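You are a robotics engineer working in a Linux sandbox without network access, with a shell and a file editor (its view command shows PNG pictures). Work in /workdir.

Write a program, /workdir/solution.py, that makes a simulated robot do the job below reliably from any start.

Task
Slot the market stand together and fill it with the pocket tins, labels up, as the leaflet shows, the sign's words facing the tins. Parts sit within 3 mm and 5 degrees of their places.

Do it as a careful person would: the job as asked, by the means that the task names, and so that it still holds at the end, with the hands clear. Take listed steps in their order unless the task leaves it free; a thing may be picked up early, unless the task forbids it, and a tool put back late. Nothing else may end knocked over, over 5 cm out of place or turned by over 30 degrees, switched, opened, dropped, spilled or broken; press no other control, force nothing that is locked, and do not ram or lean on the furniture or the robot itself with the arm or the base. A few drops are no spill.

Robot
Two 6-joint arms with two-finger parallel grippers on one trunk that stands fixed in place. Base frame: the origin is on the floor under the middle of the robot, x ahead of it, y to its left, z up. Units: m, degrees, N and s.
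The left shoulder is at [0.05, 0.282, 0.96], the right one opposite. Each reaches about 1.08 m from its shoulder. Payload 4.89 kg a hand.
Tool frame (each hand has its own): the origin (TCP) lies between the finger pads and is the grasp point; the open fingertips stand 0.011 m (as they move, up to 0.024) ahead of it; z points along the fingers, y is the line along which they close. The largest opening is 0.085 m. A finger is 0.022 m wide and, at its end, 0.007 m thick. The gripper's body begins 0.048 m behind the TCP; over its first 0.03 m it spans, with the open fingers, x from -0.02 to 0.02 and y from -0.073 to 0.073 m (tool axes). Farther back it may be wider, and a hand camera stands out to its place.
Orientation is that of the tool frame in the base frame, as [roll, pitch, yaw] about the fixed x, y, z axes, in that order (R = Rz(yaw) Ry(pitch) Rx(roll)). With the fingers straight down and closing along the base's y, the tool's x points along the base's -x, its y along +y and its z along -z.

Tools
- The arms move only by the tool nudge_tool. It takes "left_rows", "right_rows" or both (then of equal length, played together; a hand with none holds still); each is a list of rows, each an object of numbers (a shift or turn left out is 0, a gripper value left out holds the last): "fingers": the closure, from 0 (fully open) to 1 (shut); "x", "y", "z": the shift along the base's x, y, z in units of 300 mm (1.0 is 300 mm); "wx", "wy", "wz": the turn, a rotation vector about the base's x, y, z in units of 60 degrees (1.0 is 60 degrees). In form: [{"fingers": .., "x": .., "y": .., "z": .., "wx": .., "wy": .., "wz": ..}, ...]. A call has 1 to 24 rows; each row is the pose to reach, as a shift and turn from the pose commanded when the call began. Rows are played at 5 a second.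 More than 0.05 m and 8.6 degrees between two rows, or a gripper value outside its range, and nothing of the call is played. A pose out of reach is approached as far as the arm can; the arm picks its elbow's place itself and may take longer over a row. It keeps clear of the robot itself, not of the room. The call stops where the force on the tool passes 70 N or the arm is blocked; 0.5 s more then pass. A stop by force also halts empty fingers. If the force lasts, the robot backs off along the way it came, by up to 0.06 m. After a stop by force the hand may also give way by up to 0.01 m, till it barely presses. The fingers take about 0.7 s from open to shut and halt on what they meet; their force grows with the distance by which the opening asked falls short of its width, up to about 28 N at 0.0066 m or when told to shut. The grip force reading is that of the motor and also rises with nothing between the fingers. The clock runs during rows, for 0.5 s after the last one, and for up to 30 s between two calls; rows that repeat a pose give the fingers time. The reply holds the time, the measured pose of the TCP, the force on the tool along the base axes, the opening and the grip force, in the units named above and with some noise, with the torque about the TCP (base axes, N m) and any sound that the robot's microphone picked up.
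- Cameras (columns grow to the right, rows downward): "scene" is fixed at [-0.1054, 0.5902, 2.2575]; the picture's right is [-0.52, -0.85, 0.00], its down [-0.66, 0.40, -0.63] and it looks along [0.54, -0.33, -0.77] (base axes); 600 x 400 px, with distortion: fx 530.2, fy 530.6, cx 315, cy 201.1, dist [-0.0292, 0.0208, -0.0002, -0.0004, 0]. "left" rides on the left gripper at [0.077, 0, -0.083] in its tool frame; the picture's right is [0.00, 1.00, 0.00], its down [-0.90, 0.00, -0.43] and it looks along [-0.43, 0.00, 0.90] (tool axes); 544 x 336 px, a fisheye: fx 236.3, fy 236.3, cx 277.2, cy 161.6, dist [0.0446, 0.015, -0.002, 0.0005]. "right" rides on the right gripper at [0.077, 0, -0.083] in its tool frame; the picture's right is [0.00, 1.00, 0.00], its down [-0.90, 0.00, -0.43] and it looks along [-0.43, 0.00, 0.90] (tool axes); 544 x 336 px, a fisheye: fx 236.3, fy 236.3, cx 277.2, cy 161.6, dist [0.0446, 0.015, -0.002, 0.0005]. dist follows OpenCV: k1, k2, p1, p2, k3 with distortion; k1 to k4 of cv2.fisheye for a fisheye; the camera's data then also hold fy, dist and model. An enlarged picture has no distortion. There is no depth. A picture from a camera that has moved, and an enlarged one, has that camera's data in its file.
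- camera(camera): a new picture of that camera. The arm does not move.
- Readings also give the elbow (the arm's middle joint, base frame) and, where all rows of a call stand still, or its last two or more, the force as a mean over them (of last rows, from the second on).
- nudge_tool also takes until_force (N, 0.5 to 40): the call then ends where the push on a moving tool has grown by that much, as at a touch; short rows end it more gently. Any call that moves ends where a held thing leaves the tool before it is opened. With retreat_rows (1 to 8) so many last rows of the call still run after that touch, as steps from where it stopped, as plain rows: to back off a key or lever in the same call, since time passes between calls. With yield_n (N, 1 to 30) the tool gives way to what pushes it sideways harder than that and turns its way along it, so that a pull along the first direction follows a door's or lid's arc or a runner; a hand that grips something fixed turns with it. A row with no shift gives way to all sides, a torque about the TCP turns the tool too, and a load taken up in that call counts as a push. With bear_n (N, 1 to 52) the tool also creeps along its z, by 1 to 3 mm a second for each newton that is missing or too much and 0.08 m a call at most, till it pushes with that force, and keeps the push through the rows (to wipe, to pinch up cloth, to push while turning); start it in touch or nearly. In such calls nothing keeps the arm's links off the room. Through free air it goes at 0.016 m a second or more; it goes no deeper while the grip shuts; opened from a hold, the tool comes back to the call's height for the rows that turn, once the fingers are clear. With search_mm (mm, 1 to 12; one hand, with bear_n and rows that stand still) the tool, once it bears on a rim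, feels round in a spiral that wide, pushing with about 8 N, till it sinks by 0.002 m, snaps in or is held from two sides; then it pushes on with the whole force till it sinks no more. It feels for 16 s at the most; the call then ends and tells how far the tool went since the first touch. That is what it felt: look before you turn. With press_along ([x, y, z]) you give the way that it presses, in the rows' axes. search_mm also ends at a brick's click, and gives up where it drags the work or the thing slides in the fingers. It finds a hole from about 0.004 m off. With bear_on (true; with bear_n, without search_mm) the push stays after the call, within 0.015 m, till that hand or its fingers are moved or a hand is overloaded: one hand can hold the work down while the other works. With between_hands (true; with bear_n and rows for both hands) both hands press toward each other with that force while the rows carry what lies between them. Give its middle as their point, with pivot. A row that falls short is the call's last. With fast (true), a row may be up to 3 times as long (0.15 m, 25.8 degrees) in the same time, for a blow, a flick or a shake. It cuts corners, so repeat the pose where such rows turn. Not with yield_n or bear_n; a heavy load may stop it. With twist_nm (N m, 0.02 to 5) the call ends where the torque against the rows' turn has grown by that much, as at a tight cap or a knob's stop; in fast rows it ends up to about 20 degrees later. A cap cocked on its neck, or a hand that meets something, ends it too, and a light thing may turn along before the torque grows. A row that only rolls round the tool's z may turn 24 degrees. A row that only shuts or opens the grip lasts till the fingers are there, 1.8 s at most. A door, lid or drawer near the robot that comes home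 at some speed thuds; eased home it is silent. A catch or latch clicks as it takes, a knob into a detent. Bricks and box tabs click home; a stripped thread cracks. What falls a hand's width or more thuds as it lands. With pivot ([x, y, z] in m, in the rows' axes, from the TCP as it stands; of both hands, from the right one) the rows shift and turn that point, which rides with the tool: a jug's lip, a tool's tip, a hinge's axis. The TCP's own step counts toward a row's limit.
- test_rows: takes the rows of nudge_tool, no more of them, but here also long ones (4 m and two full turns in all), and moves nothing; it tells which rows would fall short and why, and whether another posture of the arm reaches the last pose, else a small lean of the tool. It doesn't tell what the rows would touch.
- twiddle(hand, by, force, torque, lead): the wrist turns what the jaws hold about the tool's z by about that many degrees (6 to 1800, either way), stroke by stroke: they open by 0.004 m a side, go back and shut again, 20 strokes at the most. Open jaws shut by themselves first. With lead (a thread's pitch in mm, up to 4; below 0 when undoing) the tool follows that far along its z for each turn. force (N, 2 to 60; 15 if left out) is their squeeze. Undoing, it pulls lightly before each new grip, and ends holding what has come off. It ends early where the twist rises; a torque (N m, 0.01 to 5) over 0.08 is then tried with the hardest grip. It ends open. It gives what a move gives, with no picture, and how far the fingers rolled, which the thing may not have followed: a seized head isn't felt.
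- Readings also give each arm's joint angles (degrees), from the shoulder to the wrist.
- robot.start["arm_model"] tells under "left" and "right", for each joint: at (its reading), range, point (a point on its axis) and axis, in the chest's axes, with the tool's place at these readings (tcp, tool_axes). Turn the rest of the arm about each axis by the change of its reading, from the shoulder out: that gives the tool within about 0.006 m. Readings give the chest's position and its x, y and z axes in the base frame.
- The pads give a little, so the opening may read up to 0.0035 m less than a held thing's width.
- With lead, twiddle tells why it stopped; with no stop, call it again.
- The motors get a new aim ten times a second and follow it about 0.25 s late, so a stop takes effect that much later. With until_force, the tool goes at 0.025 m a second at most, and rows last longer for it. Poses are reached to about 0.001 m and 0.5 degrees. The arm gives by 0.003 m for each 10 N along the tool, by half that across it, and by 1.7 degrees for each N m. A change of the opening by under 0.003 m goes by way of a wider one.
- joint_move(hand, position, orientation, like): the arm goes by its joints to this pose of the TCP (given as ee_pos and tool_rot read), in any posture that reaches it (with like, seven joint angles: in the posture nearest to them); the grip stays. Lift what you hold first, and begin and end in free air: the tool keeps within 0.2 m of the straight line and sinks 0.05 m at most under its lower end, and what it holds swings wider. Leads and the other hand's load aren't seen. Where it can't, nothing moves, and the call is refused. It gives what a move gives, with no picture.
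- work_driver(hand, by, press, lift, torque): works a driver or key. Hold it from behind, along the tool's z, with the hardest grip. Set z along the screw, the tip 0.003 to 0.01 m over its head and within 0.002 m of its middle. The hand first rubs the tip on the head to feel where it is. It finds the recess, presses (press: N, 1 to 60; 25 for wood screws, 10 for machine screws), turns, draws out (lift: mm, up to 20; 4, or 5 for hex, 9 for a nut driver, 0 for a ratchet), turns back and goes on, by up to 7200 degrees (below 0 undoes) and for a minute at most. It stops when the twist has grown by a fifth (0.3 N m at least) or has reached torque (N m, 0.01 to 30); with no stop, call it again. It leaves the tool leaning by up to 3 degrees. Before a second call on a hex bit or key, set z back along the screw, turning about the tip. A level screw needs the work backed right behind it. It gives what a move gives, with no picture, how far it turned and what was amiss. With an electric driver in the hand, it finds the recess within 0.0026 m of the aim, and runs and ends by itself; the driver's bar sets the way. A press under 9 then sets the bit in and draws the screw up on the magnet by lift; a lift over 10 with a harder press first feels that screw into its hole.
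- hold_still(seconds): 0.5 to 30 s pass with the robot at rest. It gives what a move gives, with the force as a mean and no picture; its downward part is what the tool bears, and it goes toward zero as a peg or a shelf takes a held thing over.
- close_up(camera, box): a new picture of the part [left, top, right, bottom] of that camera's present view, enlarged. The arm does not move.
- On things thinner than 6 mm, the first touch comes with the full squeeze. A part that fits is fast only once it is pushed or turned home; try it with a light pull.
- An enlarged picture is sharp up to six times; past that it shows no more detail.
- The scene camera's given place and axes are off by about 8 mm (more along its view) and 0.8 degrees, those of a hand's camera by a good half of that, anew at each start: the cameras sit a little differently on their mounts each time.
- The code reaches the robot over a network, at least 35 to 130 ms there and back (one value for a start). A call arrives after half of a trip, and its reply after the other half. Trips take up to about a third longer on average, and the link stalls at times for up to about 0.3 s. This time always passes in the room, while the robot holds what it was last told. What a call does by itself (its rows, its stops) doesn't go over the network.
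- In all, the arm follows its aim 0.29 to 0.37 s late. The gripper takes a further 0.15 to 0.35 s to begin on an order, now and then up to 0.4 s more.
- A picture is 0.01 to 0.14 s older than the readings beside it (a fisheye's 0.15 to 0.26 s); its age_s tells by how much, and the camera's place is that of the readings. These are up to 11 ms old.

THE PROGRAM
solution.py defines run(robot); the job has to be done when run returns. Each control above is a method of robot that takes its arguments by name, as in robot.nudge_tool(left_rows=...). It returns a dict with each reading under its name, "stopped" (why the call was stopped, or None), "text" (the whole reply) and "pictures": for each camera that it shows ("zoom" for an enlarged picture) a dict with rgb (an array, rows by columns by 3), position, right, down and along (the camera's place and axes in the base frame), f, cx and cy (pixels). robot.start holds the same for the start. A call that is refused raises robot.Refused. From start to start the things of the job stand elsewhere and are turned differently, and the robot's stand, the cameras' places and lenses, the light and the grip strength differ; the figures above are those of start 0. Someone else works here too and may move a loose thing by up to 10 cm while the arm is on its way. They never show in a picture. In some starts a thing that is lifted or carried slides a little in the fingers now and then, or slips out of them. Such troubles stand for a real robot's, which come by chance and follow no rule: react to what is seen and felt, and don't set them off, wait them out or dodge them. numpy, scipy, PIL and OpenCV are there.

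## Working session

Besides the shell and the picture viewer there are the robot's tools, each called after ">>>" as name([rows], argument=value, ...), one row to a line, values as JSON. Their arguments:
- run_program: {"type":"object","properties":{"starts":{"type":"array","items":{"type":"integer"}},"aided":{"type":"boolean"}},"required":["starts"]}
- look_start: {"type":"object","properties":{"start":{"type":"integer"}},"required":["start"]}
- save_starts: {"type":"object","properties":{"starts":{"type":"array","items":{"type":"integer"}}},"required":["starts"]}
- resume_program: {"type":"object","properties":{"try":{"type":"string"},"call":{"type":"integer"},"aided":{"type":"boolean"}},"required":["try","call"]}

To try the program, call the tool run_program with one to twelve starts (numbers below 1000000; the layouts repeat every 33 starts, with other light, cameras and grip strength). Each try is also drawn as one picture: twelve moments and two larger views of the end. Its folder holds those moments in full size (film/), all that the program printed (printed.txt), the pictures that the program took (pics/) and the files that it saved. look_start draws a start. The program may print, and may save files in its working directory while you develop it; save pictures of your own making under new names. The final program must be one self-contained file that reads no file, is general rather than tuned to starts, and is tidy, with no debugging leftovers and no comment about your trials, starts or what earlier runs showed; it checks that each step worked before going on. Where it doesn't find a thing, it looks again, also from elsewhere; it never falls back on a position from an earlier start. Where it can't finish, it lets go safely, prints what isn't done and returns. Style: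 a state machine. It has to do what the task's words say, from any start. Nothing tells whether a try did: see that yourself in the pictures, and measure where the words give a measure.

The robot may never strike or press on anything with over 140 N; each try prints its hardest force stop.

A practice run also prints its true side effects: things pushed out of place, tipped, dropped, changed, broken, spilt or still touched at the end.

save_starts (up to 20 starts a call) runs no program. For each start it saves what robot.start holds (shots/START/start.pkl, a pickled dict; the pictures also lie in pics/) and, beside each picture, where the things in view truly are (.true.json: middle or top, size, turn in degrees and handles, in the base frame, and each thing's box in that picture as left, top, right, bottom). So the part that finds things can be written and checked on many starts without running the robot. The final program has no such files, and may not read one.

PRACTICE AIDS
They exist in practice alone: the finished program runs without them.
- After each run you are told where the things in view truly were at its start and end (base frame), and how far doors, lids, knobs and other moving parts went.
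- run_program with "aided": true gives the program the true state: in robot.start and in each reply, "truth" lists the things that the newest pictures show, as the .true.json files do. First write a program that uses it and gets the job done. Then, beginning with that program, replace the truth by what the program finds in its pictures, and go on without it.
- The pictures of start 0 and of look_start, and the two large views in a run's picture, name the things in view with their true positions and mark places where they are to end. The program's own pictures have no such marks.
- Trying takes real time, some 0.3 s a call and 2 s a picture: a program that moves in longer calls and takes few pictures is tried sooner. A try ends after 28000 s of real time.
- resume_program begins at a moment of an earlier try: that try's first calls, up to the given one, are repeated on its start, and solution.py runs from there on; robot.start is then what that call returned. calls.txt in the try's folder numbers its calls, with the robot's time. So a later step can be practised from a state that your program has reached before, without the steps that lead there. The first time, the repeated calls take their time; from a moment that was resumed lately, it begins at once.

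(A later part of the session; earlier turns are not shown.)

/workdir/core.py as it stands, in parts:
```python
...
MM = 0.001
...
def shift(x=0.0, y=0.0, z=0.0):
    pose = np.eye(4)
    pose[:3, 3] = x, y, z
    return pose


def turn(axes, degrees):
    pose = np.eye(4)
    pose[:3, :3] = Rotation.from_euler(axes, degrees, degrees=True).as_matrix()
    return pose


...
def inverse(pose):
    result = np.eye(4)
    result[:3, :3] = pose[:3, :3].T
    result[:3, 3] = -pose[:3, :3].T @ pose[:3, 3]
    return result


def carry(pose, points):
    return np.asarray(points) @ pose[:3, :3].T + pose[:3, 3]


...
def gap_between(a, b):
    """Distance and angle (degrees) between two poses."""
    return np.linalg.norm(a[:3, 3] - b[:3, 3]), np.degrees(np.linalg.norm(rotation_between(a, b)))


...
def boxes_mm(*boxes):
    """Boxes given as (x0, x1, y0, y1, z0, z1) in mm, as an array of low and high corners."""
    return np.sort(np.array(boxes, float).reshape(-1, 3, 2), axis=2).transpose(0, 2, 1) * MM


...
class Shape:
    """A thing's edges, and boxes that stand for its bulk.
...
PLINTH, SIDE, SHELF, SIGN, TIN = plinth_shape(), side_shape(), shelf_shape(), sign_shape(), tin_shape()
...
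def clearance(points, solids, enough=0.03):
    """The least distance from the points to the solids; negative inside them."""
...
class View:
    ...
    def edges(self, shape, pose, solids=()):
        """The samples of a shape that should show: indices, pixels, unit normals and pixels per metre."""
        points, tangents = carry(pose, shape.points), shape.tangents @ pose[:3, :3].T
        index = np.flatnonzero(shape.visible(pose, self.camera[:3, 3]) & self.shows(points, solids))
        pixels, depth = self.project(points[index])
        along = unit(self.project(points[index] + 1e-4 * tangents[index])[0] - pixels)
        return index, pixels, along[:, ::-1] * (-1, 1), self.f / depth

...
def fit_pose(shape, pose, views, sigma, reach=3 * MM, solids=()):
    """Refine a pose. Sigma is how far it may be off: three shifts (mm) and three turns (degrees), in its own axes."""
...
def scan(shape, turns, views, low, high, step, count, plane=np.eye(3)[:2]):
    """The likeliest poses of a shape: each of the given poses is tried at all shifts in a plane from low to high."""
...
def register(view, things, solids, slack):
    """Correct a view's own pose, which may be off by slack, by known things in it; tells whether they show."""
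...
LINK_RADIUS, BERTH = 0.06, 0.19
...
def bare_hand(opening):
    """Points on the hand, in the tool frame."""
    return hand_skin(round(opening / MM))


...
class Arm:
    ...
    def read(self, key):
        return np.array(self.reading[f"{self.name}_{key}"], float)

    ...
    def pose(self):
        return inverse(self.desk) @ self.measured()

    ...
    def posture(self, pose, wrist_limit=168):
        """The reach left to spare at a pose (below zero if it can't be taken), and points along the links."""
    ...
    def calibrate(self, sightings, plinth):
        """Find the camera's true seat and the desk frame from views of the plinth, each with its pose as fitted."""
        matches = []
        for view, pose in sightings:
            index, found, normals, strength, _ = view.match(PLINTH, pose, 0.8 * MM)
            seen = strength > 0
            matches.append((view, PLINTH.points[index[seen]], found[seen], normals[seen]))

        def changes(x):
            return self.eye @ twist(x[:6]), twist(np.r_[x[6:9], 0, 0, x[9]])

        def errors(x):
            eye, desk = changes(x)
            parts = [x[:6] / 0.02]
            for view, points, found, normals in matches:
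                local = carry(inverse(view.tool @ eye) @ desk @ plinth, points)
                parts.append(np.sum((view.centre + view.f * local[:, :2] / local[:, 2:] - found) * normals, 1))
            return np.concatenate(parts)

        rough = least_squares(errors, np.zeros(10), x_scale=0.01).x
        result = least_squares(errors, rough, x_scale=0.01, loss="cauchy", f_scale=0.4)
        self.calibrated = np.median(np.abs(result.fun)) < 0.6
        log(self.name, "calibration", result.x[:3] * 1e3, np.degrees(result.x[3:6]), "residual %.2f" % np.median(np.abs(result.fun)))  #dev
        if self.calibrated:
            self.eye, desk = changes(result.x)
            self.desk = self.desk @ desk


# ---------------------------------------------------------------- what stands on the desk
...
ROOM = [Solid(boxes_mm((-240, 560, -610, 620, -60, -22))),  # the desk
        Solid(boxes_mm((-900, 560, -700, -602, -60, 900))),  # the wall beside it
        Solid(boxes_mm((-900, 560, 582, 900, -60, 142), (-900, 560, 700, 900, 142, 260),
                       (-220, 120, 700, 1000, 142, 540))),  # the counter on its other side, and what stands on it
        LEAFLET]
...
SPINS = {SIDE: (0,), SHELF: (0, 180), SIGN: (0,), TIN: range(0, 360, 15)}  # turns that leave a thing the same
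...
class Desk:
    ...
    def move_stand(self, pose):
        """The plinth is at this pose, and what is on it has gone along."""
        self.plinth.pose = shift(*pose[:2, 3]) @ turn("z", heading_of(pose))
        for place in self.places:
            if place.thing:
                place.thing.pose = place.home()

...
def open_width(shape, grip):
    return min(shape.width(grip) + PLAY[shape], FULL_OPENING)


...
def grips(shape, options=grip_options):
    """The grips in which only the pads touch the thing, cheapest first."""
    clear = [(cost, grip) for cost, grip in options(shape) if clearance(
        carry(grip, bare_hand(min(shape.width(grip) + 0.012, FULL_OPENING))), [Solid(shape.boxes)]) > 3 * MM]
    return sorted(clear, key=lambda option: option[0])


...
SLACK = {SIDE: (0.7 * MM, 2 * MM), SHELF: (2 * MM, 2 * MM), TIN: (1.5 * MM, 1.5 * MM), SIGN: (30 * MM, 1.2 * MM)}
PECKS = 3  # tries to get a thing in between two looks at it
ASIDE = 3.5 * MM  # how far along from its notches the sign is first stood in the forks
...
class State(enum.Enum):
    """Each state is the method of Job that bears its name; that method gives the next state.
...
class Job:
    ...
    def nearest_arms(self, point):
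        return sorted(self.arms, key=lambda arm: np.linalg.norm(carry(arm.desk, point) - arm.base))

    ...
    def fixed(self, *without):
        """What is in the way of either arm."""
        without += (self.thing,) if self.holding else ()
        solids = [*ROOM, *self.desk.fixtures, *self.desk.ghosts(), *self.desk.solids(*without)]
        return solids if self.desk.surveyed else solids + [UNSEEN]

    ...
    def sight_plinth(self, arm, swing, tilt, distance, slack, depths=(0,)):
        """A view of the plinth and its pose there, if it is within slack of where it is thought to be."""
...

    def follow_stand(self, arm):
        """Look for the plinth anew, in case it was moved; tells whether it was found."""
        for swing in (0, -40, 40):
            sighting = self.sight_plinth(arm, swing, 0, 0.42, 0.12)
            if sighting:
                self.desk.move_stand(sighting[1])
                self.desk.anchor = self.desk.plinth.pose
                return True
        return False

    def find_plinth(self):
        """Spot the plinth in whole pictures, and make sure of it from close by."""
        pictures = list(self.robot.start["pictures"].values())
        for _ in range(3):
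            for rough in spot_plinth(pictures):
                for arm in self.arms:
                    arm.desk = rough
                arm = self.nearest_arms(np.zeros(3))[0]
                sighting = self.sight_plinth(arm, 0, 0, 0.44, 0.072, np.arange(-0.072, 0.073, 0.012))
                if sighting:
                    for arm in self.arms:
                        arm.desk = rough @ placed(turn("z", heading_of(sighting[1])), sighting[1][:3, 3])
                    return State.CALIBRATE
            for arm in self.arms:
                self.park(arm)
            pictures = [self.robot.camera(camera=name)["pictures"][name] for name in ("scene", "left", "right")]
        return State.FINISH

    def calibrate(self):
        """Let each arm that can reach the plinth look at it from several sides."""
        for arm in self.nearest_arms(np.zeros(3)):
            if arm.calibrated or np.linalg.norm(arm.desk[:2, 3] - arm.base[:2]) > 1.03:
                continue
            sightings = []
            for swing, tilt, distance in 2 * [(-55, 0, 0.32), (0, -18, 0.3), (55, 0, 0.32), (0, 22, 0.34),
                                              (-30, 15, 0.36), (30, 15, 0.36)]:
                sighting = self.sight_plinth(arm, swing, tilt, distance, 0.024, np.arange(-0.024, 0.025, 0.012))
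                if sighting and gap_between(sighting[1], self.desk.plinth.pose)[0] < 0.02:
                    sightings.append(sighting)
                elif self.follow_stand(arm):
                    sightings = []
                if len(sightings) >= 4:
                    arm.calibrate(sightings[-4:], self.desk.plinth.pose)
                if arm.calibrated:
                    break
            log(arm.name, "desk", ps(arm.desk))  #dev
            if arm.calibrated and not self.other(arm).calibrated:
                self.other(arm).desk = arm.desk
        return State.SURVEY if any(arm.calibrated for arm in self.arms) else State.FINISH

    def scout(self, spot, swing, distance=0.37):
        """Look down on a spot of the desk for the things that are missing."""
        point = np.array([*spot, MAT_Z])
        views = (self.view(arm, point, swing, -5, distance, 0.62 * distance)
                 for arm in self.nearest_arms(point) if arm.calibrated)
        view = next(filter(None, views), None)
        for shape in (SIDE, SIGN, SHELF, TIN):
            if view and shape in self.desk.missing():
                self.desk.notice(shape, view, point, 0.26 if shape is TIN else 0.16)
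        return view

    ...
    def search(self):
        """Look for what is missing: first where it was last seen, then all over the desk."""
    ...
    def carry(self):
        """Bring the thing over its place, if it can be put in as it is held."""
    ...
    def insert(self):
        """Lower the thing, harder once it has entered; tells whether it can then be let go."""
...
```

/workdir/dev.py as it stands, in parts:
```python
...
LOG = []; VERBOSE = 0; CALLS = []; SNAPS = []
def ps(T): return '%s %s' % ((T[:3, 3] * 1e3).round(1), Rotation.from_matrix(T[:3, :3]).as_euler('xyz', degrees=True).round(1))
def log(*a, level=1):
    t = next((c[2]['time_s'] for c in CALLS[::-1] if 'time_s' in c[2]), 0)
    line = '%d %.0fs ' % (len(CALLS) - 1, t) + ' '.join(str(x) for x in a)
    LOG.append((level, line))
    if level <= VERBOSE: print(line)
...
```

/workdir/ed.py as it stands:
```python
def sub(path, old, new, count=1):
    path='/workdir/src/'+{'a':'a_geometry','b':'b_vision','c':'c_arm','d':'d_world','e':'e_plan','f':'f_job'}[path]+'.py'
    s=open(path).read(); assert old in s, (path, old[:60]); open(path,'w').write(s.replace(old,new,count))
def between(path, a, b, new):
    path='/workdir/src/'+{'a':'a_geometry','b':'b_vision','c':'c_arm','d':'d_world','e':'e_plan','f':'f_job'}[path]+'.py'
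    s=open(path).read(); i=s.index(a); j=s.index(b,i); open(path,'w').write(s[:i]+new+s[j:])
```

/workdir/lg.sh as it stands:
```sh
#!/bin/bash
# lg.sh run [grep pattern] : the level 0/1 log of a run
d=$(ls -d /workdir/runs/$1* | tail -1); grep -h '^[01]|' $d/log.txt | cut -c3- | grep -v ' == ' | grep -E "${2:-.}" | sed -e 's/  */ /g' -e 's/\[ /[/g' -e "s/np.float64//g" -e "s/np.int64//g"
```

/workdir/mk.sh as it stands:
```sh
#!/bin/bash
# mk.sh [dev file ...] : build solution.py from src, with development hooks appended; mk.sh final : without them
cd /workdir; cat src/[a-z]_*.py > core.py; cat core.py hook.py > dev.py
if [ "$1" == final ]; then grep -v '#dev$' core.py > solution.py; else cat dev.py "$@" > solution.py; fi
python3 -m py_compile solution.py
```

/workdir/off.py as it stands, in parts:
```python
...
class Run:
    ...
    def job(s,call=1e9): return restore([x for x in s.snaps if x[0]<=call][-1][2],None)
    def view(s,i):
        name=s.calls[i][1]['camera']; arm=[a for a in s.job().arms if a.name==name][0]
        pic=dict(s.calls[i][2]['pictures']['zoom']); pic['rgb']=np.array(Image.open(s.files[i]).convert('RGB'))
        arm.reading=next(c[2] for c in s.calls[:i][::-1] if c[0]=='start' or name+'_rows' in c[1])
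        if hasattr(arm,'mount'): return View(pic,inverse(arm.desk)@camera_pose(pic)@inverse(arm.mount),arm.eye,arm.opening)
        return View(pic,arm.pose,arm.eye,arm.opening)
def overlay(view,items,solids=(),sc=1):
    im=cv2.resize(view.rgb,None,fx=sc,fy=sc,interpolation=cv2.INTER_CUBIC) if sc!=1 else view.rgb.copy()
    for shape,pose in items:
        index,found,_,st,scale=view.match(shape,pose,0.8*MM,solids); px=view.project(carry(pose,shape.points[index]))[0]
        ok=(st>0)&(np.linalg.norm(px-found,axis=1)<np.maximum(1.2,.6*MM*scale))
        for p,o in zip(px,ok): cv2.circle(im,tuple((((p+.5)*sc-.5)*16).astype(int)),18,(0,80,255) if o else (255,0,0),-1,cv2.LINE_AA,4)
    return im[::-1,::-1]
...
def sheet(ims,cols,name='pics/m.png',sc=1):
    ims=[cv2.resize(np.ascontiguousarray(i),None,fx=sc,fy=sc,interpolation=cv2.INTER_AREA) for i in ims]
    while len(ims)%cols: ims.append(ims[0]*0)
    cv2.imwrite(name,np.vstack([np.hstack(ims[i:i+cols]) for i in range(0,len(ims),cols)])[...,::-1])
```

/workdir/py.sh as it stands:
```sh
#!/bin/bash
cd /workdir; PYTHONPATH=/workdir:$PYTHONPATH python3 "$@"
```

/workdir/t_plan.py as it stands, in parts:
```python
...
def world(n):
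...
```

```bash
cd /workdir && grep -l -i "leant" runs/*/log.txt runs/*/printed.txt runs/*/calls.txt 2>/dev/null | head -20; cat > _t.py <<'EOF'
from off import *
import os
res=[]
for d in sorted(glob.glob('runs/0[0-9][0-9]_start*')):
    if not os.path.exists(d+'/record.pkl'): continue
    try: calls=pickle.load(open(d+'/record.pkl','rb'))['calls']
    except Exception as e: continue
    for i,c in enumerate(calls):
        t=c[2].get('text','')
        if 'leant' in t or 'blocked' in (c[2].get('stopped') or ''):
            print(d,i,(c[2].get('stopped') or '')[:150], c[2]['right_ee_pos'], c[2]['right_tool_rot'], c[2]['left_ee_pos'], c[2]['left_tool_rot'])
EOF
./py.sh _t.py | cut -c1-330 | head -30; cat t_plan.py
```

```text
runs/015_start22 193  [0.8415, -0.4721, 0.7738] [-179.4, 9.9, 119.7] [0.4385, 0.3399, 1.0996] [179.8, 0.1, 179.8]
runs/015_start22 194  [0.8412, -0.4726, 0.7739] [-179.5, 10.1, 119.6] [0.4385, 0.3396, 1.0998] [179.7, 0.1, 179.8]
runs/016_start22 170  [0.8394, -0.4706, 0.7772] [179.8, 9.9, 120.1] [0.4402, 0.3396, 1.0992] [-179.9, 0.1, 180.0]
runs/016_start22 171  [0.8393, -0.471, 0.776] [-179.7, 9.8, 120.0] [0.4403, 0.3393, 1.0993] [-179.9, 0.1, 180.0]
runs/016_start22 172  [0.8387, -0.4712, 0.8136] [-179.6, 9.7, 120.1] [0.4406, 0.3392, 1.0992] [-179.9, 0.0, 180.0]
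runs/016_start22 173  [0.7714, -0.0, 0.8517] [179.6, 10.1, -150.0] [0.4407, 0.3387, 1.0992] [-179.9, 0.1, 180.0]
runs/018_start105 111  [0.8566, -0.0981, 0.8506] [179.8, 15.3, -180.0] [0.8081, 0.4118, 0.7758] [179.7, 45.1, 178.4]
runs/018_start107 141 stopped in row 10 (left hand): the arm was blocked (forearm on something outside); the commanded pose is now the measured one [0.9079, -0.1472, 0.8527] [179.8, 14.5, -180.0] [0.8291, 0.3483, 0.8285] [-178.6, 42.6, 179.4]
runs/018_start107 145 stopped in row 10 (left hand): the arm was blocked (forearm on something outside); the commanded pose is now the measured one [0.9078, -0.147, 0.8526] [179.8, 14.5, -180.0] [0.828, 0.3591, 0.8231] [-178.8, 42.6, 179.2]
runs/018_start107 146  [0.9078, -0.1466, 0.8528] [179.8, 14.5, -180.0] [0.8275, 0.3606, 0.8523] [-178.7, 42.5, 179.5]
runs/018_start107 149 stopped in row 10 (left hand): the arm was blocked (forearm on something outside); the commanded pose is now the measured one [0.9079, -0.1462, 0.8529] [179.8, 14.5, -180.0] [0.8288, 0.35, 0.8289] [-178.9, 42.6, 179.4]
runs/018_start110 455 stopped in row 7 (right hand): the arm was blocked; the commanded pose is now the measured one [0.7366, -0.5368, 0.8988] [-150.5, 22.8, -137.4] [0.4391, 0.3381, 1.1003] [179.8, 0.2, 179.9]
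runs/018_start110 456  [0.736, -0.5374, 0.9276] [-150.5, 22.8, -137.4] [0.4393, 0.3381, 1.1002] [179.8, 0.2, 179.9]
from t_dry import *
def world(n):
    f,job=setup(n); D=job.desk; P=job.arms[0].desk; B=inverse(P)
    for t in truth(n):
        nm=t['name']; c=np.array(t['centre'])
        if 'side' in nm: T=B@shift(c[0],c[1],.749)@turn('z',t['yaw']+90); T=placed(turn('z',(heading_of(T)+90)%180-90),T[:3,3]); D.add(Thing(SIDE,T))
        elif 'shelf' in nm: D.add(Thing(SHELF,B@shift(c[0],c[1],.757)@turn('z',t['yaw'])))
        elif 'sign' in nm: T=B@shift(c[0],c[1],.749)@turn('z',t['yaw']); T=placed(turn('z',(heading_of(T)+90)%180-90),T[:3,3]); D.add(Thing(SIGN,T))
        elif nm.endswith('tin'): D.add(Thing(TIN,B@shift(c[0],c[1],c[2]-.0095),nm.split()[0]))
    D.surveyed=True
    for a in job.arms:
        a.calibrated=np.linalg.norm(a.desk[:2,3]-a.base[:2])<1.03; job.park(a)
    return f,job
if __name__=='__main__':
  brief=sys.argv[1]=='-b'
  for n in map(int,sys.argv[1+brief:]):
    f,job=world(n); D=job.desk; print('start',n,len(D.things),end=' ' if brief else '\n')
    for place in D.places:
        t=time.time()
        if job.choose() is not State.INSPECT:
            print('  ',place.name,'NONE',len(D.loose(place.shape,place.colour)),end=' ' if brief else '\n'); place.thing=Thing(place.shape,place.home()); continue
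        arm,thing,grip=job.arm,job.thing,job.grip; tool=thing.pose@grip; job.park(job.other(arm))
        c0=best_pick(arm,thing,grip,job.fixed(thing))[0]
        c,seat=best_put(arm,place,grip,job.fixed(thing)); put=seat@grip
        r=arm.route(shift(z=LIFT)@tool,seat@shift(z=place.depth+HOVER)@grip,loaded_hand(thing.shape,grip),job.fixed(thing)+job.other(arm).solids+[LOW_THINGS])
        line='  %-17s %-5s %.1f+%.1f from %s off %s head %.0f->%.0f tilt %.0f lean %.0f spare %.3f %.3f route %s %.1fs'%(place.name,arm.name,c0,c,(thing.pose[:2,3]*1e3).round(),(grip[:3,3]*1e3).round(),wrap(heading_of(tool)),heading_of(put),np.degrees(np.arcsin(-tool[2,0])),tilt_of(seat),arm.posture(tool)[0],arm.posture(put)[0],r and len(r),time.time()-t)
        if not brief: print(line)
        elif not r or c0>7 or (c>7 and place.shape is not SIGN): print('\n'+line,end='')
        thing.pose=placed(turn('z',heading_of(seat)),place.home()[:3,3]); place.fill(thing)
    print()
```

```bash
cd /workdir && cat > _t.py <<'EOF'
from off import *
import os
base=Run('034_start330').job()
arm=base.arms[1]
res=[]
for d in sorted(glob.glob('runs/0[0-9][0-9]_start*')):
    if not os.path.exists(d+'/record.pkl') or not os.path.exists(d+'/log.txt'): continue
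    m=re.search(r'right desk \[\s*(\S+)\s+(\S+)\s+(\S+?)\s*\] \[\s*\S+\s+\S+\s+(\S+?)\s*\]',open(d+'/log.txt').read())
    if not m: continue
    x,y,z,h=map(float,m.groups())
    if abs(h)>5: continue
    try: calls=pickle.load(open(d+'/record.pkl','rb'))['calls']
    except Exception as e: continue
    arm.desk=shift(x*MM,y*MM,z*MM)
    best={}
    for i,c in enumerate(calls):
        if 'right_ee_pos' not in c[2]: continue
        arm.reading=c[2]; links=arm.posture(arm.pose,180)[1]
        if links is None: continue
        k='leant' in c[2].get('text','')
        j=links[:,1].argmin(); v=links[j]*1e3
        if k not in best or (v[1]<best[k][0][1]): best[k]=(v.round(),i,j)
    for k,v in best.items(): res.append((v[0][1],k,d,v))
res.sort(key=lambda r:r[0])
for r in res[:28]: print(r)
EOF
./py.sh _t.py | cut -c1-200; grep -n "leant" -r runs/015_start22/calls.txt | head -3; python3 - <<'EOF'
import pickle,sys
sys.path.insert(0,'/workdir')
c=pickle.load(open('/workdir/runs/015_start22/record.pkl','rb'))['calls']
print(c[193][2]['text'][:400])
EOF
```

```text
(np.float64(-550.0), False, 'runs/015_start22', (array([-140., -550.,  279.]), 195, np.int64(5)))
(np.float64(-550.0), True, 'runs/015_start22', (array([-138., -550.,  239.]), 193, np.int64(5)))
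(np.float64(-550.0), True, 'runs/016_start22', (array([-144., -550.,  241.]), 170, np.int64(5)))
(np.float64(-549.0), False, 'runs/028_start205', (array([-437., -549.,  379.]), 46, np.int64(0)))
(np.float64(-548.0), False, 'runs/016_start22', (array([-146., -548.,  269.]), 169, np.int64(5)))
(np.float64(-547.0), False, 'runs/018_start110', (array([-282., -547.,  348.]), 415, np.int64(5)))
(np.float64(-547.0), True, 'runs/018_start110', (array([-368., -547.,  300.]), 456, np.int64(5)))
(np.float64(-546.0), False, 'runs/016_start34', (array([-399., -546.,  411.]), 79, np.int64(5)))
(np.float64(-544.0), False, 'runs/015_start0', (array([-245., -544.,  452.]), 31, np.int64(5)))
(np.float64(-543.0), False, 'runs/011_start0', (array([-244., -543.,  452.]), 31, np.int64(5)))
(np.float64(-543.0), False, 'runs/014_start0', (array([-245., -543.,  453.]), 31, np.int64(5)))
(np.float64(-543.0), False, 'runs/018_start101', (array([-402., -543.,  415.]), 198, np.int64(5)))
(np.float64(-542.0), False, 'runs/010_start0', (array([-243., -542.,  451.]), 31, np.int64(5)))
(np.float64(-542.0), False, 'runs/014_start8', (array([-136., -542.,  480.]), 435, np.int64(5)))
(np.float64(-542.0), False, 'runs/015_start3', (array([-461., -542.,  382.]), 376, np.int64(5)))
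(np.float64(-541.0), False, 'runs/016_start41', (array([-194., -541.,  452.]), 217, np.int64(5)))
(np.float64(-541.0), False, 'runs/018_start108', (array([-366., -541.,  339.]), 31, np.int64(5)))
(np.float64(-540.0), False, 'runs/023_start123', (array([-234., -540.,  206.]), 96, np.int64(5)))
(np.float64(-540.0), False, 'runs/024_start132', (array([-157., -540.,  295.]), 59, np.int64(5)))
(np.float64(-540.0), False, 'runs/025_start132', (array([-154., -540.,  253.]), 60, np.int64(5)))
(np.float64(-540.0), False, 'runs/029_start200', (array([-172., -540.,  238.]), 89, np.int64(5)))
(np.float64(-540.0), False, 'runs/030_start200', (array([-156., -540.,  292.]), 58, np.int64(5)))
(np.float64(-539.0), False, 'runs/015_start28', (array([-367., -539.,  511.]), 156, np.int64(5)))
(np.float64(-539.0), False, 'runs/031_start306', (array([-161., -539.,  280.]), 60, np.int64(5)))
(np.float64(-538.0), False, 'runs/021_start118', (array([-164., -538.,  282.]), 56, np.int64(5)))
(np.float64(-538.0), False, 'runs/021_start121', (array([-163., -538.,  278.]), 56, np.int64(5)))
(np.float64(-538.0), False, 'runs/022_start123', (array([-158., -538.,  292.]), 67, np.int64(5)))
(np.float64(-538.0), False, 'runs/033_start319', (array([-158., -538.,  252.]), 87, np.int64(5)))
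time_s: 394.8
left_ee_pos: [0.4385, 0.3399, 1.0996]
left_tool_rot: [179.8, 0.1, 179.8]
left_force: [-0.1, 0.8, 1.0]
left_ft_torque: [-0.02, -0.01, 0.02]
left_grip_width: 0.0855
left_grip_force: 0.0
left_joint angles: [-8.1, -17.6, 0.0, 111.1, 93.6, 90.2, -8.3]
left_elbow: [-0.0687, 0.3949, 1.3635]
right_ee_pos: [0.8415, -0.4721, 0.7738]
right_tool_rot: [-179.4, 9.9, 119.7]
right_force: [0.1, 0.1, 
```

```bash
cd /workdir && cat > _e.py <<'EOF'
from ed import *
sub('d', '(-900, 560, -700, -602, -60, 900)', '(-900, 560, -700, -605, -60, 900)')
between('f', '    def follow_stand(self, arm):', '    def find_plinth(self):', '''    def follow_stand(self, arm, doubt=0.0):
        """Look for the plinth anew; tells whether it was moved by more than the arm's own doubt of where things are."""
        for swing in (0, -40, 40):
            sighting = self.sight_plinth(arm, swing, 0, 0.42, 0.12)
            if sighting:
                if np.linalg.norm((sighting[1] - self.desk.plinth.pose)[:2, 3]) < doubt:
                    break
                self.desk.move_stand(sighting[1])
                self.desk.anchor = self.desk.plinth.pose
                return True
        return False

''')
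between('f', '    def calibrate(self):', '    def scout(self', '''    def calibrate_arm(self, arm):
        sightings = []
        for swing, tilt, distance in 2 * CALIBRATION_VIEWS:
            sighting = self.sight_plinth(arm, swing, tilt, distance, 0.024, np.arange(-0.024, 0.025, 0.012))
            if sighting:
                sightings.append(sighting)
            elif self.follow_stand(arm, 0.03):
                sightings = []
            if len(sightings) >= 4 and arm.calibrate(sightings[-4:], self.desk.plinth.pose):
                log(arm.name, "desk", ps(arm.desk))  #dev
                return True
        return False

    def calibrate(self):
        """Let each arm that can reach the plinth look at it from several sides; the first again if they disagree."""
        near, far = self.nearest_arms(np.zeros(3))
        for arm, other in ((near, far), (far, near), (near, far)):
            if arm.calibrated or np.linalg.norm(arm.desk[:2, 3] - arm.base[:2]) > 1.03 or not self.calibrate_arm(arm):
                continue
            if not other.calibrated or (arm is far and gap_between(arm.desk, other.desk)[0] > 8 * MM):
                other.desk, other.calibrated = arm.desk, False
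        return State.SURVEY if any(arm.calibrated for arm in self.arms) else State.FINISH

''')
sub('f', '''PECKS = 3 ''', '''CALIBRATION_VIEWS = [(-55, 0, 0.32), (0, -18, 0.3), (55, 0, 0.32), (0, 22, 0.34), (-30, 15, 0.36), (30, 15, 0.36)]
PECKS = 3 ''')
sub('c', '''            self.desk = self.desk @ desk
''', '''            self.desk = self.desk @ desk
        return self.calibrated
''')
EOF
python3 _e.py && ./mk.sh && python3 - <<'EOF'
import glob,re,numpy as np
g=[]
for f in sorted(glob.glob('/workdir/runs/0[23]*/log.txt')):
    s=open(f).read()
    m=re.findall(r'(left|right) desk \[\s*(\S+)\s+(\S+)\s+(\S+?)\s*\] \[\s*\S+\s+\S+\s+(\S+?)\s*\]',s)
    if len(m)==2:
        a,b=[np.array(x[1:],float) for x in m]; g.append((round(np.linalg.norm((a-b)[:3]),1),round(abs(a-b)[3],1),f.split('/')[3]))
g.sort(); print(g[-8:], np.median([x[0] for x in g]))
r=[float(x) for f in glob.glob('/workdir/runs/0[23]*/log.txt') for x in re.findall(r'residual (\S+)',open(f).read())]; print(sorted(r)[-8:],len(r))
EOF
cat > _t.py <<'EOF'
import t_plan, sys, dev
from t_plan import *
# the least clearance between the links and the wall that the picks of each layout need
for n in map(int, sys.argv[1:]):
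    f,job=world(n); arm=job.arms[1]
    if not arm.calibrated: continue
    out=[]
    for thing in job.desk.things:
        if thing.pose[1,3]>-0.36: continue
        best=-1
        solids=job.fixed(thing)
        for cost,grip in grips(thing.shape)[:60:3]:
            for spin in list(SPINS[thing.shape])[::2]:
                tool=thing.pose@turn('z',spin)@grip
                sp,links=arm.posture(tool,150)
                if sp<0.006: continue
                c=clearance(links,[ROOM[1]],0.1)-LINK_RADIUS
                if c>best and clearance(carry(tool,bare_hand(open_width(thing.shape,grip))),solids)>0.001: best=c
        out.append((thing.shape.name,round(thing.pose[1,3]*1e3),round(best*1e3)))
    print(n,[o for o in out if o[2]<25])
EOF
(./py.sh _t.py $(seq 0 16) > _a.txt &  ./py.sh _t.py $(seq 17 32) > _b.txt; wait; cat _a.txt _b.txt | tr '\n' ';')
```

```text
[(np.float64(2.7), np.float64(0.6), '021_start118'), (np.float64(2.7), np.float64(0.6), '022_start119'), (np.float64(2.8), np.float64(0.0), '021_start117'), (np.float64(2.8), np.float64(0.5), '020_start100'), (np.float64(2.8), np.float64(0.5), '024_start140'), (np.float64(2.8), np.float64(0.6), '021_start119'), (np.float64(2.9), np.float64(0.8), '024_start132'), (np.float64(3.0), np.float64(0.5), '025_start133')] 0.9
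[0.24, 0.24, 0.25, 0.25, 0.26, 0.26, 0.27, 0.27] 172
0 [('side', -422, 9)];1 [('side', -422, 9)];2 [('side', -424, 7)];3 [('side', -411, 18)];4 [('side', -422, 17)];6 [('side', -419, 15)];7 [('side', -422, 17)];8 [('side', -422, 15)];9 [('side', -422, 9)];10 [('side', -422, 15)];11 [('side', -422, 17)];12 [];13 [('side', -422, 9)];14 [];15 [('side', -422, 15)];16 [('side', -422, 17)];17 [];18 [('side', -422, 9)];19 [('side', -422, 9)];20 [('side', -422, 17)];21 [('side', -422, 17)];22 [('side', -422, 9), ('tin', -477, -54)];23 [('side', -422, 9)];24 [('side', -422, 7)];25 [('side', -422, 9)];26 [('side', -422, 9)];27 [('side', -422, 7)];28 [('side', -429, 15)];29 [('side', -422, 9)];30 [];31 [('side', -422, 9)];32 [('side', -412, 22)];
```

```bash
cd /workdir && ./lg.sh 034_start347 | cut -c1-170 | sed -n 22,112p
```

```text
19 48s found shelf [-24.3 250.2 -4.8] [0.1 -0. 3.3] 0.88 217
19 48s left side cost 6.2 ('right', '[-1.2 -369.5 -12.5] [0.1 -0.1 0.1]', '[25. 0. 58.] [-180. 15. -180.]')
21 53s inspect ('[-1. -369.9 -13.2] [-0.2 -0. -0. ]', (0.84), (330))
23 57s approach [-1.2 -369.9 -13.3] [-0.1 0.2 -0.1] [84. 92.] 585 [25. 0. 58.] [-180. 15. -180.]
25 62s grasp None [0. -1. -0.7] [0.2 0. -0.2] [0.4 0.1 -0.6]
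26 64s closed 9.299999999999999 28.7 [-0.8 0.6 0.4]
27 66s lifted 8.9 [-0.4 1. -1.1]
27 66s carry left side 0.4 [0. 0. 0.] [0. 0. 0.]
30 72s stand ('[-0.5 0.2 0.1] [-0. 0. -0.]', '0.97', (83))
33 81s register ('[4.4 -0.5 -2.2] [-1. 1. -0.4]', '0.85', (214))
33 81s register ('[-0. 0. 0.] [-0. 0. -0.]', '0.84', (218))
33 81s in hand [-1.3 1. 1. ] [0.4 -1. 0.4] [74. 55.] 193 pad right 1.0
35 98s peck [-0.1 -0.3 14.9] [-0.1 -0.3 -0.1] [0.4 0.1 0.6]
38 102s peck [1.2 0.2 15. ] [-0.1 -0.4 -0.1] [0.8 0. 1.1]
41 107s peck [0.5 0.1 14.8] [-0.1 -0.4 -0.1] [0.7 -0.3 0.4]
44 110s stand ('[0.2 0.2 0.1] [-0.1 0. 0. ]', '0.90', (60))
47 119s register ('[4.3 1.1 0.1] [-0.5 0.6 -0.2]', '0.82', (196))
47 119s register ('[-0. 0. 0.] [-0. 0. -0.]', '0.80', (202))
47 119s in hand [0.8 0.1 -0.1] [-0.1 -0.7 -0. ] [73. 59.] 191 pad right 1.1
50 127s peck [0.1 -0.1 14.9] [-0.1 -0.7 -0.2] [0.1 -0.4 0.7]
53 132s peck [0.1 -0.2 15.1] [-0.1 -0.7 -0.2] [0.6 -0.2 1.2]
56 136s peck [0.1 -0.2 15.3] [-0.1 -0.7 -0.2] [0.1 0.1 0.2]
59 139s stand ('[-0.3 -0.1 0.2] [-0.1 -0. -0. ]', '0.97', (61))
62 148s register ('[4. 2.1 0.9] [-0.3 0.6 -0.1]', '0.80', (193))
62 148s register ('[-0. 0. 0.] [-0. 0. -0.]', '0.78', (200))
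62 148s in hand [0.4 0.1 -0.9] [0. -1. 0.1] [71. 59.] 196 pad right 1.2
65 157s peck [-0.7 0.6 14.3] [-0.3 -0.9 0. ] [-0.7 0.4 1. ]
68 161s peck [-0.5 0.7 13.6] [-0.3 -1.2 0. ] [-0.4 0.6 -0.7]
71 166s peck [-1.2 0.8 12.9] [-0.2 -1.2 0.1] [-0.2 1.1 -0.7]
73 169s carry rest 2.0 [0. 0. 0.] [0. 0. 0.]
81 187s register None
81 187s in hand [-1.1 -0.1 -0.6] [0.1 1.9 -0. ] [81.] 87 pad right 1.0
84 193s peck [-0.5 -0.1 11.4] [-0.4 -0.8 -0.2] [0.1 -0.4 0. ]
87 198s peck [0. 0.6 10.4] [-0.5 -1.2 -0.2] [-1.1 -0.6 1.6]
90 203s peck [0.5 0.1 10.5] [-0.4 -1.2 -0.2] [-0.1 0.1 1.7]
98 218s register None
98 218s in hand [2.5 0.2 -0.6] [-0.1 -2.2 0.1] [81.] 87 pad right 1.2
101 223s peck [0.7 -0.2 12.3] [-0.4 -0.9 -0.5] [-0.6 1.5 1.1]
104 227s peck [-0.7 -0.1 11. ] [-0.5 -1.1 -0.4] [-0.1 0.1 -0.1]
107 232s peck [0.5 -1.6 11.1] [0.1 -1.2 -0.7] [-0.8 0.6 0. ]
115 247s register None
115 247s in hand [1.6 -0. -0.7] [0. -1.8 -0. ] [83.] 89 pad right 1.2
118 252s peck [-1.7 0.6 10.5] [0.1 -1. 0. ] [-0.6 -0.7 -1.2]
121 259s peck [2.5 1.3 -0.4] [0.5 0.1 0.3] [-0.1 0.5 2.9]
123 263s left side cost 4.8 ('right', '[-1.1 -421.8 -12.6] [-0.1 -0. -0. ]', '[25. 0. 58.] [180. 15. 180.]')
125 266s inspect ('[-0.8 -422.5 -13. ] [-0.2 0.1 -0.2]', (0.86), (336))
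127 269s approach [-1.3 -422. -12.5] [-0.1 0.2 -0.2] [86. 87.] 613 [25. 0. 58.] [180. 15. 180.]
129 275s grasp None [-0.7 0.2 0.9] [0.2 -0. 0.3] [0. -0.1 0.1]
130 276s closed 8.7 28.7 [-0.3 1.7 -0.2]
131 279s lifted 8.7 [0.5 -0.2 -0.6]
131 279s carry left side 0.4 [0. 0. 0.] [0. 0. 0.]
134 287s stand ('[-0.5 0. 0.4] [-0. 0. -0.1]', '0.94', (62))
137 296s register ('[4.5 -0.6 -1.5] [-1. 1. -0.5]', '0.85', (212))
137 296s register ('[-0. 0. 0.1] [-0. 0. -0.]', '0.84', (218))
137 296s in hand [-2. -0.6 0.2] [0.4 -0.6 0.2] [66. 54.] 179 pad right 0.7
139 305s peck [-0.2 0.1 9.6] [0.2 -0.4 -0.1] [-0.1 0.7 2.8]
142 308s stand ('[0.1 0.1 0.2] [-0. 0. -0.1]', '0.98', (60))
145 317s register ('[4. 2.1 0.3] [-0.3 0.6 -0.1]', '0.78', (187))
145 317s register ('[-0. 0. 0.] [-0. 0. -0.]', '0.77', (196))
145 317s in hand [4.2 0.3 -2.1] [0.2 -4.7 0.2] [70. 56.] 193 pad right 1.0
148 327s peck [-0.4 0.4 0.9] [0.3 -0.4 0.1] [-0.6 -0.2 5. ]
153 335s verify [1.8 -0.3 -0.7] [-0. -0.2 -0.1] [88. 76.] 518
153 335s right side cost 6.3 ('right', '[1.2 -368.8 -13.6] [0.2 0.3 -0.1]', '[25. 0. 82.] [180. 15. 180.]')
155 339s inspect ('[1.7 -370.4 -12.9] [-0.2 0. -0.4]', (0.85), (330))
157 343s approach [1.4 -370.2 -12.8] [-0.1 0.2 -0.5] [84. 89.] 584 [25. 0. 82.] [180. 15. 180.]
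160 349s grasp None [1. -0.8 -0.3] [0. 0.4 0.1] [0.1 -0.3 -0.3]
161 351s closed 8.6 28.9 [-0.4 2.9 -0.1]
162 353s lifted 8.6 [-0. 0.3 -0.1]
162 353s carry right side 0.3 [0. 0. 0.] [0. 0. 0.]
164 356s stand ('[0.3 -0.1 -0.2] [0. 0.1 -0.1]', '0.85', (71))
167 366s register ('[0.9 1.7 -0.2] [0.1 0.2 -0. ]', '0.57', (132))
167 366s register ('[0.1 -0.2 -0.1] [0. -0. 0.]', '0.75', (127))
167 366s in hand [1.5 -0.5 -0.6] [0.3 -0.5 0. ] [77. 50.] 226 pad right 0.5
169 377s peck [1.3 0.1 -0.1] [0.2 0. 0. ] [-0.6 0.1 2.2]
174 383s verify [-0.5 0.4 -0. ] [-0. -0.1 0. ] [90. 78.] 524
174 383s lowest shelf cost 8.7 ('right', '[-33.3 405.9 -4.5] [-0.1 -0. 3.3]', '[-0. 0. 17.4] [180. 5. 180.]')
176 387s inspect ('[-33.5 406.1 -5.6] [-0. -0.2 3.2]', (0.98), (259))
178 390s approach [-33.9 405.8 -5.2] [-0.1 -0.1 3.3] [98. 96.] 469 [0. 0. 17.4] [-180. 5. -180.]
180 395s grasp None [0.6 -0.5 1.3] [0. 0.2 0.2] [-0.1 -0.6 -0.3]
182 398s closed 52.1 28.1 [0.4 0.4 0.1]
183 400s lifted 52.1 [-1.1 -0.3 -0.5]
183 400s carry lowest shelf 0.5 [0. 0. 0.] [0. 0. 180.]
185 405s stand ('[0.2 -0.1 -0.2] [0.1 -0.1 -0.3]', '0.89', (131))
185 405s support [0.3 0. -0. ] [0. -0. 0.] [85.] 23
185 405s support [-0.3 0. -0. ] [-0. -0. -0.] [84.] 36
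185 405s in hand [-0.2 -0.2 0.1] [0. -0. -0.] [95.] 166 pad right 0.3
187 412s peck [0.4 -0.5 -0.1] [0.1 -0.1 -0.2] [1. -0.4 1.1]
192 418s verify [-0.5 0.4 0.3] [-0. 0.1 179.8] [95. 90.] 433
192 418s middle shelf cost 9.4 ('right', '[-28.8 328.1 -4.7] [0. -0. 3.3]', '[-0. -0. 16.5] [-180. 0. -180.]')
194 422s inspect ('[-29. 328.2 -5.1] [-0. -0.2 3.2]', (0.97), (256))
196 425s approach [-29.1 328.1 -5. ] [-0. -0.1 3.3] [97. 98.] 470 [-0. 0. 16.5] [-180. 0. -180.]
```

```bash
cd /workdir && cat > _t.py <<'EOF'
from off import *
r=Run('034_start347')
for i,c in enumerate(r.calls[:50]):
    if c[0]=='close_up' and i>28: print(i,c[1])
job=r.job(30); 
ims=[]
for i in (30,32):
    v=r.view(i); print(v.rgb.shape, ps(v.camera), v.f)
    th=job.thing; j2=r.job(34)
    if i==32: 
        v.blockers=[]; print(register(v,job.desk.stand,[],0.02)); print(LOG[-1])
    pose=r.view(30).tool@inverse(job.grip)
    ims.append(overlay(v,[(SIDE,pose),(PLINTH,job.desk.plinth.pose)],sc=1.5))
sheet(ims,2)
EOF
./py.sh _t.py
```

```text
30 {'camera': 'right', 'box': [73, 154, 481, 170]}
32 {'camera': 'left', 'box': [178, 154, 377, 170]}
44 {'camera': 'right', 'box': [73, 154, 481, 170]}
46 {'camera': 'left', 'box': [178, 152, 377, 168]}
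(544, 544, 3) [-61.2 100.4 143.6] [139.5   0.2  90.1] 247.6
(544, 544, 3) [-245.5  340.1  321.2] [124.1  -4.4  42.9] 612.9
True
(1, "-1 0s register ('[ 3.9 -0.5 -2.2] [-1.1  1.  -0.4]', '0.76', np.int64(233))")
```

View /workdir/pics/m.png

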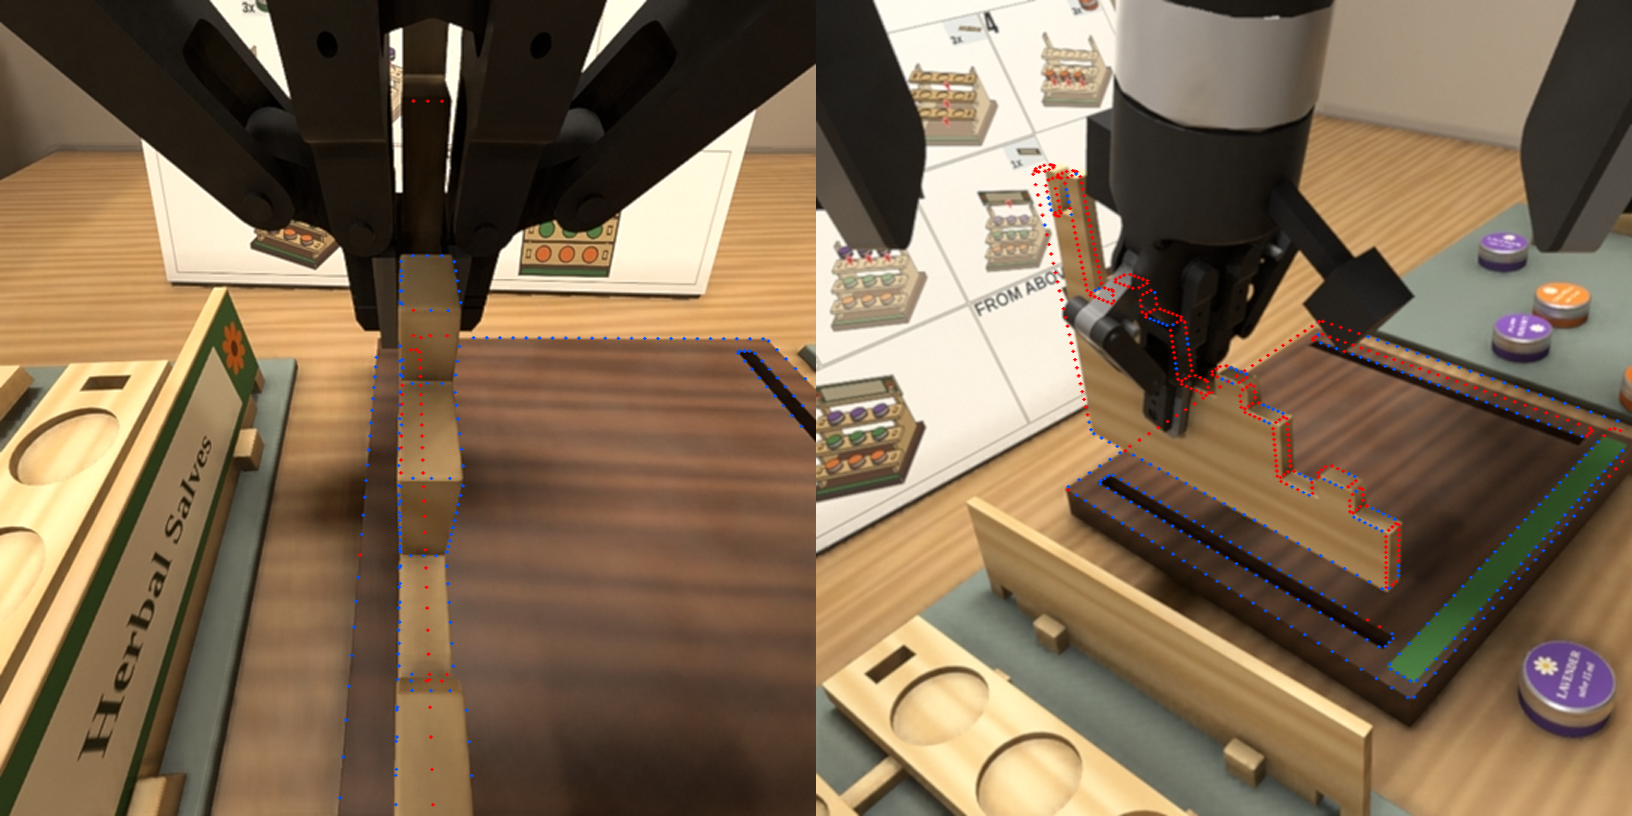

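```bash
cd /workdir && cat > _t.py <<'EOF'
from off import *
import os
def ft(view, things, solids, slack, plane, mode):
    samples = []
    for thing in things:
        index, axes = view.edges(thing.shape, thing.pose, solids)[0], thing.pose[:3, :3].T
        samples += zip(carry(thing.pose, thing.shape.points[index]), thing.shape.tangents[index] @ axes, np.zeros((len(index), 3)))
    if len(samples) < 40: return None
    scene = Shape("scene", samples, boxes_mm((0, 1, 0, 1, -99, -98)))
    depths = [0] if mode<2 else [-0.6*slack,0,0.6*slack]
    n=np.cross(*plane)
    guesses = [np.eye(4)]+[g for d in depths for g in scan(scene, [shift(*d*n)], [view], (-slack, -slack), (slack, slack), 1.5 * MM, 3 if mode<2 else 2, plane)]
    fits = [fit_pose(scene, guess, [view], (slack / MM,) * 3 + (50 * slack,) * 3, reach) for guess in guesses for reach in ([2*MM] if mode%2==0 else [2*MM,6*MM])]
    return max(fits, key=lambda fit: fit.count * (1.1 if fit is fits[0] else 1))
for name in sys.argv[1:]:
    r=Run(name)
    for i,c in enumerate(r.calls):
        if c[0]!='close_up': continue
        job=r.job(i-1)
        if job.state.name not in ('ALIGN','SEAT') : continue
        arm=[a for a in job.arms if a.name==c[1]['camera']][0]
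        if arm.calibrated: continue
        v=r.view(i)
        job.arm.reading=next(c[2] for c in r.calls[:i][::-1] if job.arm.name+'_rows' in c[1])
        v.blockers=job.arm.solids; job.thing.pose=job.arm.pose@inverse(job.grip)
        out=[]
        for mode in range(4):
            f=ft(v,job.desk.stand,job.desk.solids(),0.02,v.camera[:3,:2].T,mode)
            out.append(f and '%.2f %d %s'%(f.support,f.count,ps(f.pose) if mode in (0,3) else ''))
        print(name[4:],i,job.place.name,' | '.join(map(str,out)).replace('  ',' '))
EOF
(./py.sh _t.py 034_start347 034_start327 034_start335 > _a.txt & ./py.sh _t.py 034_start344 033_start314 031_start302 033_start311 2>&1 > _b.txt; wait; cat _a.txt _b.txt | cut -c1-200)
```

```text
Traceback (most recent call last):
  File "/workdir/_t.py", line 16, in <module>
    r=Run(name)
  File "/workdir/off.py", line 6, in __init__
    s.dir=sorted(glob.glob('/workdir/runs/%s*'%name))[-1]; d=pickle.load(open(s.dir+'/record.pkl','rb')); s.calls,s.snaps=d['calls'],d['snaps']
          ~~~~~~~~~~~~~~~~~~~~~~~~~~~~~~~~~~~~~~~~~~~^^^^
IndexError: list index out of range
start347 32 left side 0.85 215 [ 3.8 -0.3 -2.2] [-1.  1. -0.4] | 0.85 215 | 0.98 250 | 0.98 250 [ 7.3 -2.8 -8.6] [0.5 0.2 0.2]
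start347 46 left side 0.85 204 [ 5.2 -0.8 -2.1] [-0.8 0.9 -0.3] | 0.85 205 | 0.97 233 | 0.97 233 [ 8.4 -3.1 -7.7] [0.4 0.1 0.3]
start347 61 left side 0.80 193 [3.7 2. 0.9] [-0.3 0.6 -0.1] | 0.83 200 | 0.90 219 | 0.90 219 [ 8. -3.3 -7.9] [0.5 0.1 0.2]
start347 79 rest None | None | None | None
start347 96 rest None | None | None | None
start347 113 rest None | None | None | None
start347 136 left side 0.85 213 [ 3.9 -0.6 -1.4] [-1.  1. -0.6] | 0.85 213 | 0.99 249 | 0.99 249 [ 7.5 -3.1 -8. ] [0.4 0.1 0. ]
start347 144 left side 0.78 187 [4.1 2.2 0.3] [-0.3 0.6 -0.1] | 0.81 196 | 0.94 227 | 0.94 227 [ 8.5 -2.9 -8.3] [0.5 0.2 0.2]
start347 166 right side 0.57 132 [ 1.3 1.6 -0.2] [ 0.1 0.2 -0.1] | 0.92 218 | 0.92 218 | 0.92 218 [ 7.4 -4.6 -5.6] [0.5 0.1 0.1]
start347 385 sign 0.79 887 [ 8.1 1.7 -5.9] [ 0.2 0.4 -0.1] | 0.79 887 | 0.79 887 | 0.79 887 [ 8.1 1.7 -5.9] [ 0.2 0.4 -0.1]
start347 392 sign 0.72 746 [ 6.3 1.2 -4.2] [0. 0.7 0.2] | 0.72 746 | 0.72 746 | 0.72 746 [ 6.3 1.2 -4.2] [0. 0.7 0.2]
start327 32 left side 0.78 195 [ 0.9 -5.6 -4.3] [ 0.6 -0.6 0. ] | 0.98 247 | 0.98 246 | 0.98 247 [ 6.2 -9. -7.9] [ 0. -0.3 -0.2]
start327 40 left side 0.78 191 [ 2.1 -3.4 1.3] [-0.7 0.1 -0.4] | 0.91 224 | 0.91 225 | 0.91 225 [ 6.6 -9.3 -7.6] [ 0. -0.3 -0.1]
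start327 62 right side 0.66 159 [2.1 1.4 5.3] [ 0.5 -0.4 -0. ] | 0.95 233 | 0.95 233 | 0.95 233 [ 6.6 -9.8 -6.4] [-0.1 -0.3 -0.1]
start327 276 sign 0.86 970 [12. -2.9 -5.9] [ 0.1 -0. -0.3] | 0.87 980 | 0.87 976 | 0.87 980 [12.1 -2.9 -6. ] [ 0.1 -0.1 -0.4]
start327 283 sign 0.85 891 [11.4 -2.4 -6.7] [ 0.3 -0.2 -0.2] | 0.85 894 | 0.85 893 | 0.85 894 [11.5 -2.5 -6.7] [ 0.2 -0.1 -0.3]
start335 31 left side 0.97 172 [-1.5 -1.9 0.1] [ 0.3 0.4 -0.1] | 0.97 172 | 0.97 172 | 0.97 172 [-1.5 -1.9 0.1] [ 0.3 0.4 -0.1]
start335 52 right side 0.86 373 [ 0.2 -1.8 2.6] [ 0.4 0.3 -0.1] | 0.86 373 | 0.86 373 | 0.86 373 [ 0.2 -1.8 2.6] [ 0.4 0.3 -0.1]
start335 271 sign 0.83 925 [-2.1 0.5 1.2] [ 0.4 0.3 -0.4] | 0.83 925 | 0.83 925 | 0.83 925 [-2.1 0.5 1.2] [ 0.4 0.3 -0.4]
start335 277 sign 0.79 826 [-1.8 -0.5 0.3] [0.5 0.2 0.1] | 0.79 826 | 0.79 826 | 0.79 826 [-1.8 -0.5 0.3] [0.5 0.2 0.1]
start344 31 left side 0.96 246 [-1.6 1.2 -0.4] [ 0.4 0.3 -0.1] | 0.96 246 | 0.96 246 | 0.96 246 [-1.6 1.2 -0.4] [ 0.4 0.3 -0.1]
start344 52 right side 0.94 232 [-1.4 1.9 1.7] [ 0.5 0.3 -0.1] | 0.94 232 | 0.94 232 | 0.94 232 [-1.4 1.9 1.7] [ 0.5 0.3 -0.1]
start344 280 sign 0.91 1049 [-3.3 1.7 1.8] [ 0.4 0.5 -0.1] | 0.91 1049 | 0.91 1049 | 0.91 1049 [-3.3 1.7 1.8] [ 0.4 0.5 -0.1]
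start344 287 sign 0.88 961 [-2.4 1.5 2. ] [0.4 0.5 0.1] | 0.88 961 | 0.88 961 | 0.88 961 [-2.4 1.5 2. ] [0.4 0.5 0.1]
start314 32 left side 0.98 245 [-3.2 -5. -4.8] [-0.1 -0.  0.1] | 0.98 245 | 0.98 245 | 0.98 245 [-3.2 -5. -4.8] [-0.1 -0.  0.1]
start314 54 right side 0.95 227 [-3.2 -4.7 -6. ] [-0.2 -0.1 0.1] | 0.95 228 | 0.95 227 | 0.95 228 [-3.2 -4.7 -6. ] [-0.2 -0.1 0.1]
start314 299 sign 0.83 929 [ 2.4 -6.4 -4.1] [-0.1 -0.2 -0.1] | 0.83 932 | 0.83 929 | 0.83 932 [ 2.4 -6.4 -4.1] [-0.1 -0.2 -0. ]
start314 306 sign 0.82 849 [ 2.7 -6.3 -4.1] [-0.1 -0.3 0.1] | 0.82 849 | 0.82 849 | 0.82 849 [ 2.7 -6.3 -4.1] [-0.1 -0.3 0.1]
start302 31 left side 0.82 144 [-9.8 2. -4.1] [-0.7 0.1 -0.4] | 0.82 144 | 0.98 177 | 0.98 177 [ 1.8  9.8 -12.7] [-0.1 0.8 0.3]
start302 51 right side 0.60 261 [-1.8 2.5 -3.6] [0.3 1.1 0.3] | 0.60 261 | 0.87 369 | 0.87 369 [ 2.2  9.1 -13.2] [-0.  0.9 0.2]
start302 278 sign 0.91 995 [ 5.7  7. -11.2] [ 0.2 1. -0. ] | 0.91 995 | 0.91 995 | 0.91 996 [ 5.9  7.1 -11.4] [0.3 1. 0.1]
start302 285 sign 0.91 934 [ 7.  7.4 -10.9] [0.4 0.8 0.2] | 0.92 940 | 0.91 937 | 0.92 940 [ 7.1  7.5 -10.9] [0.4 0.8 0.3]
```

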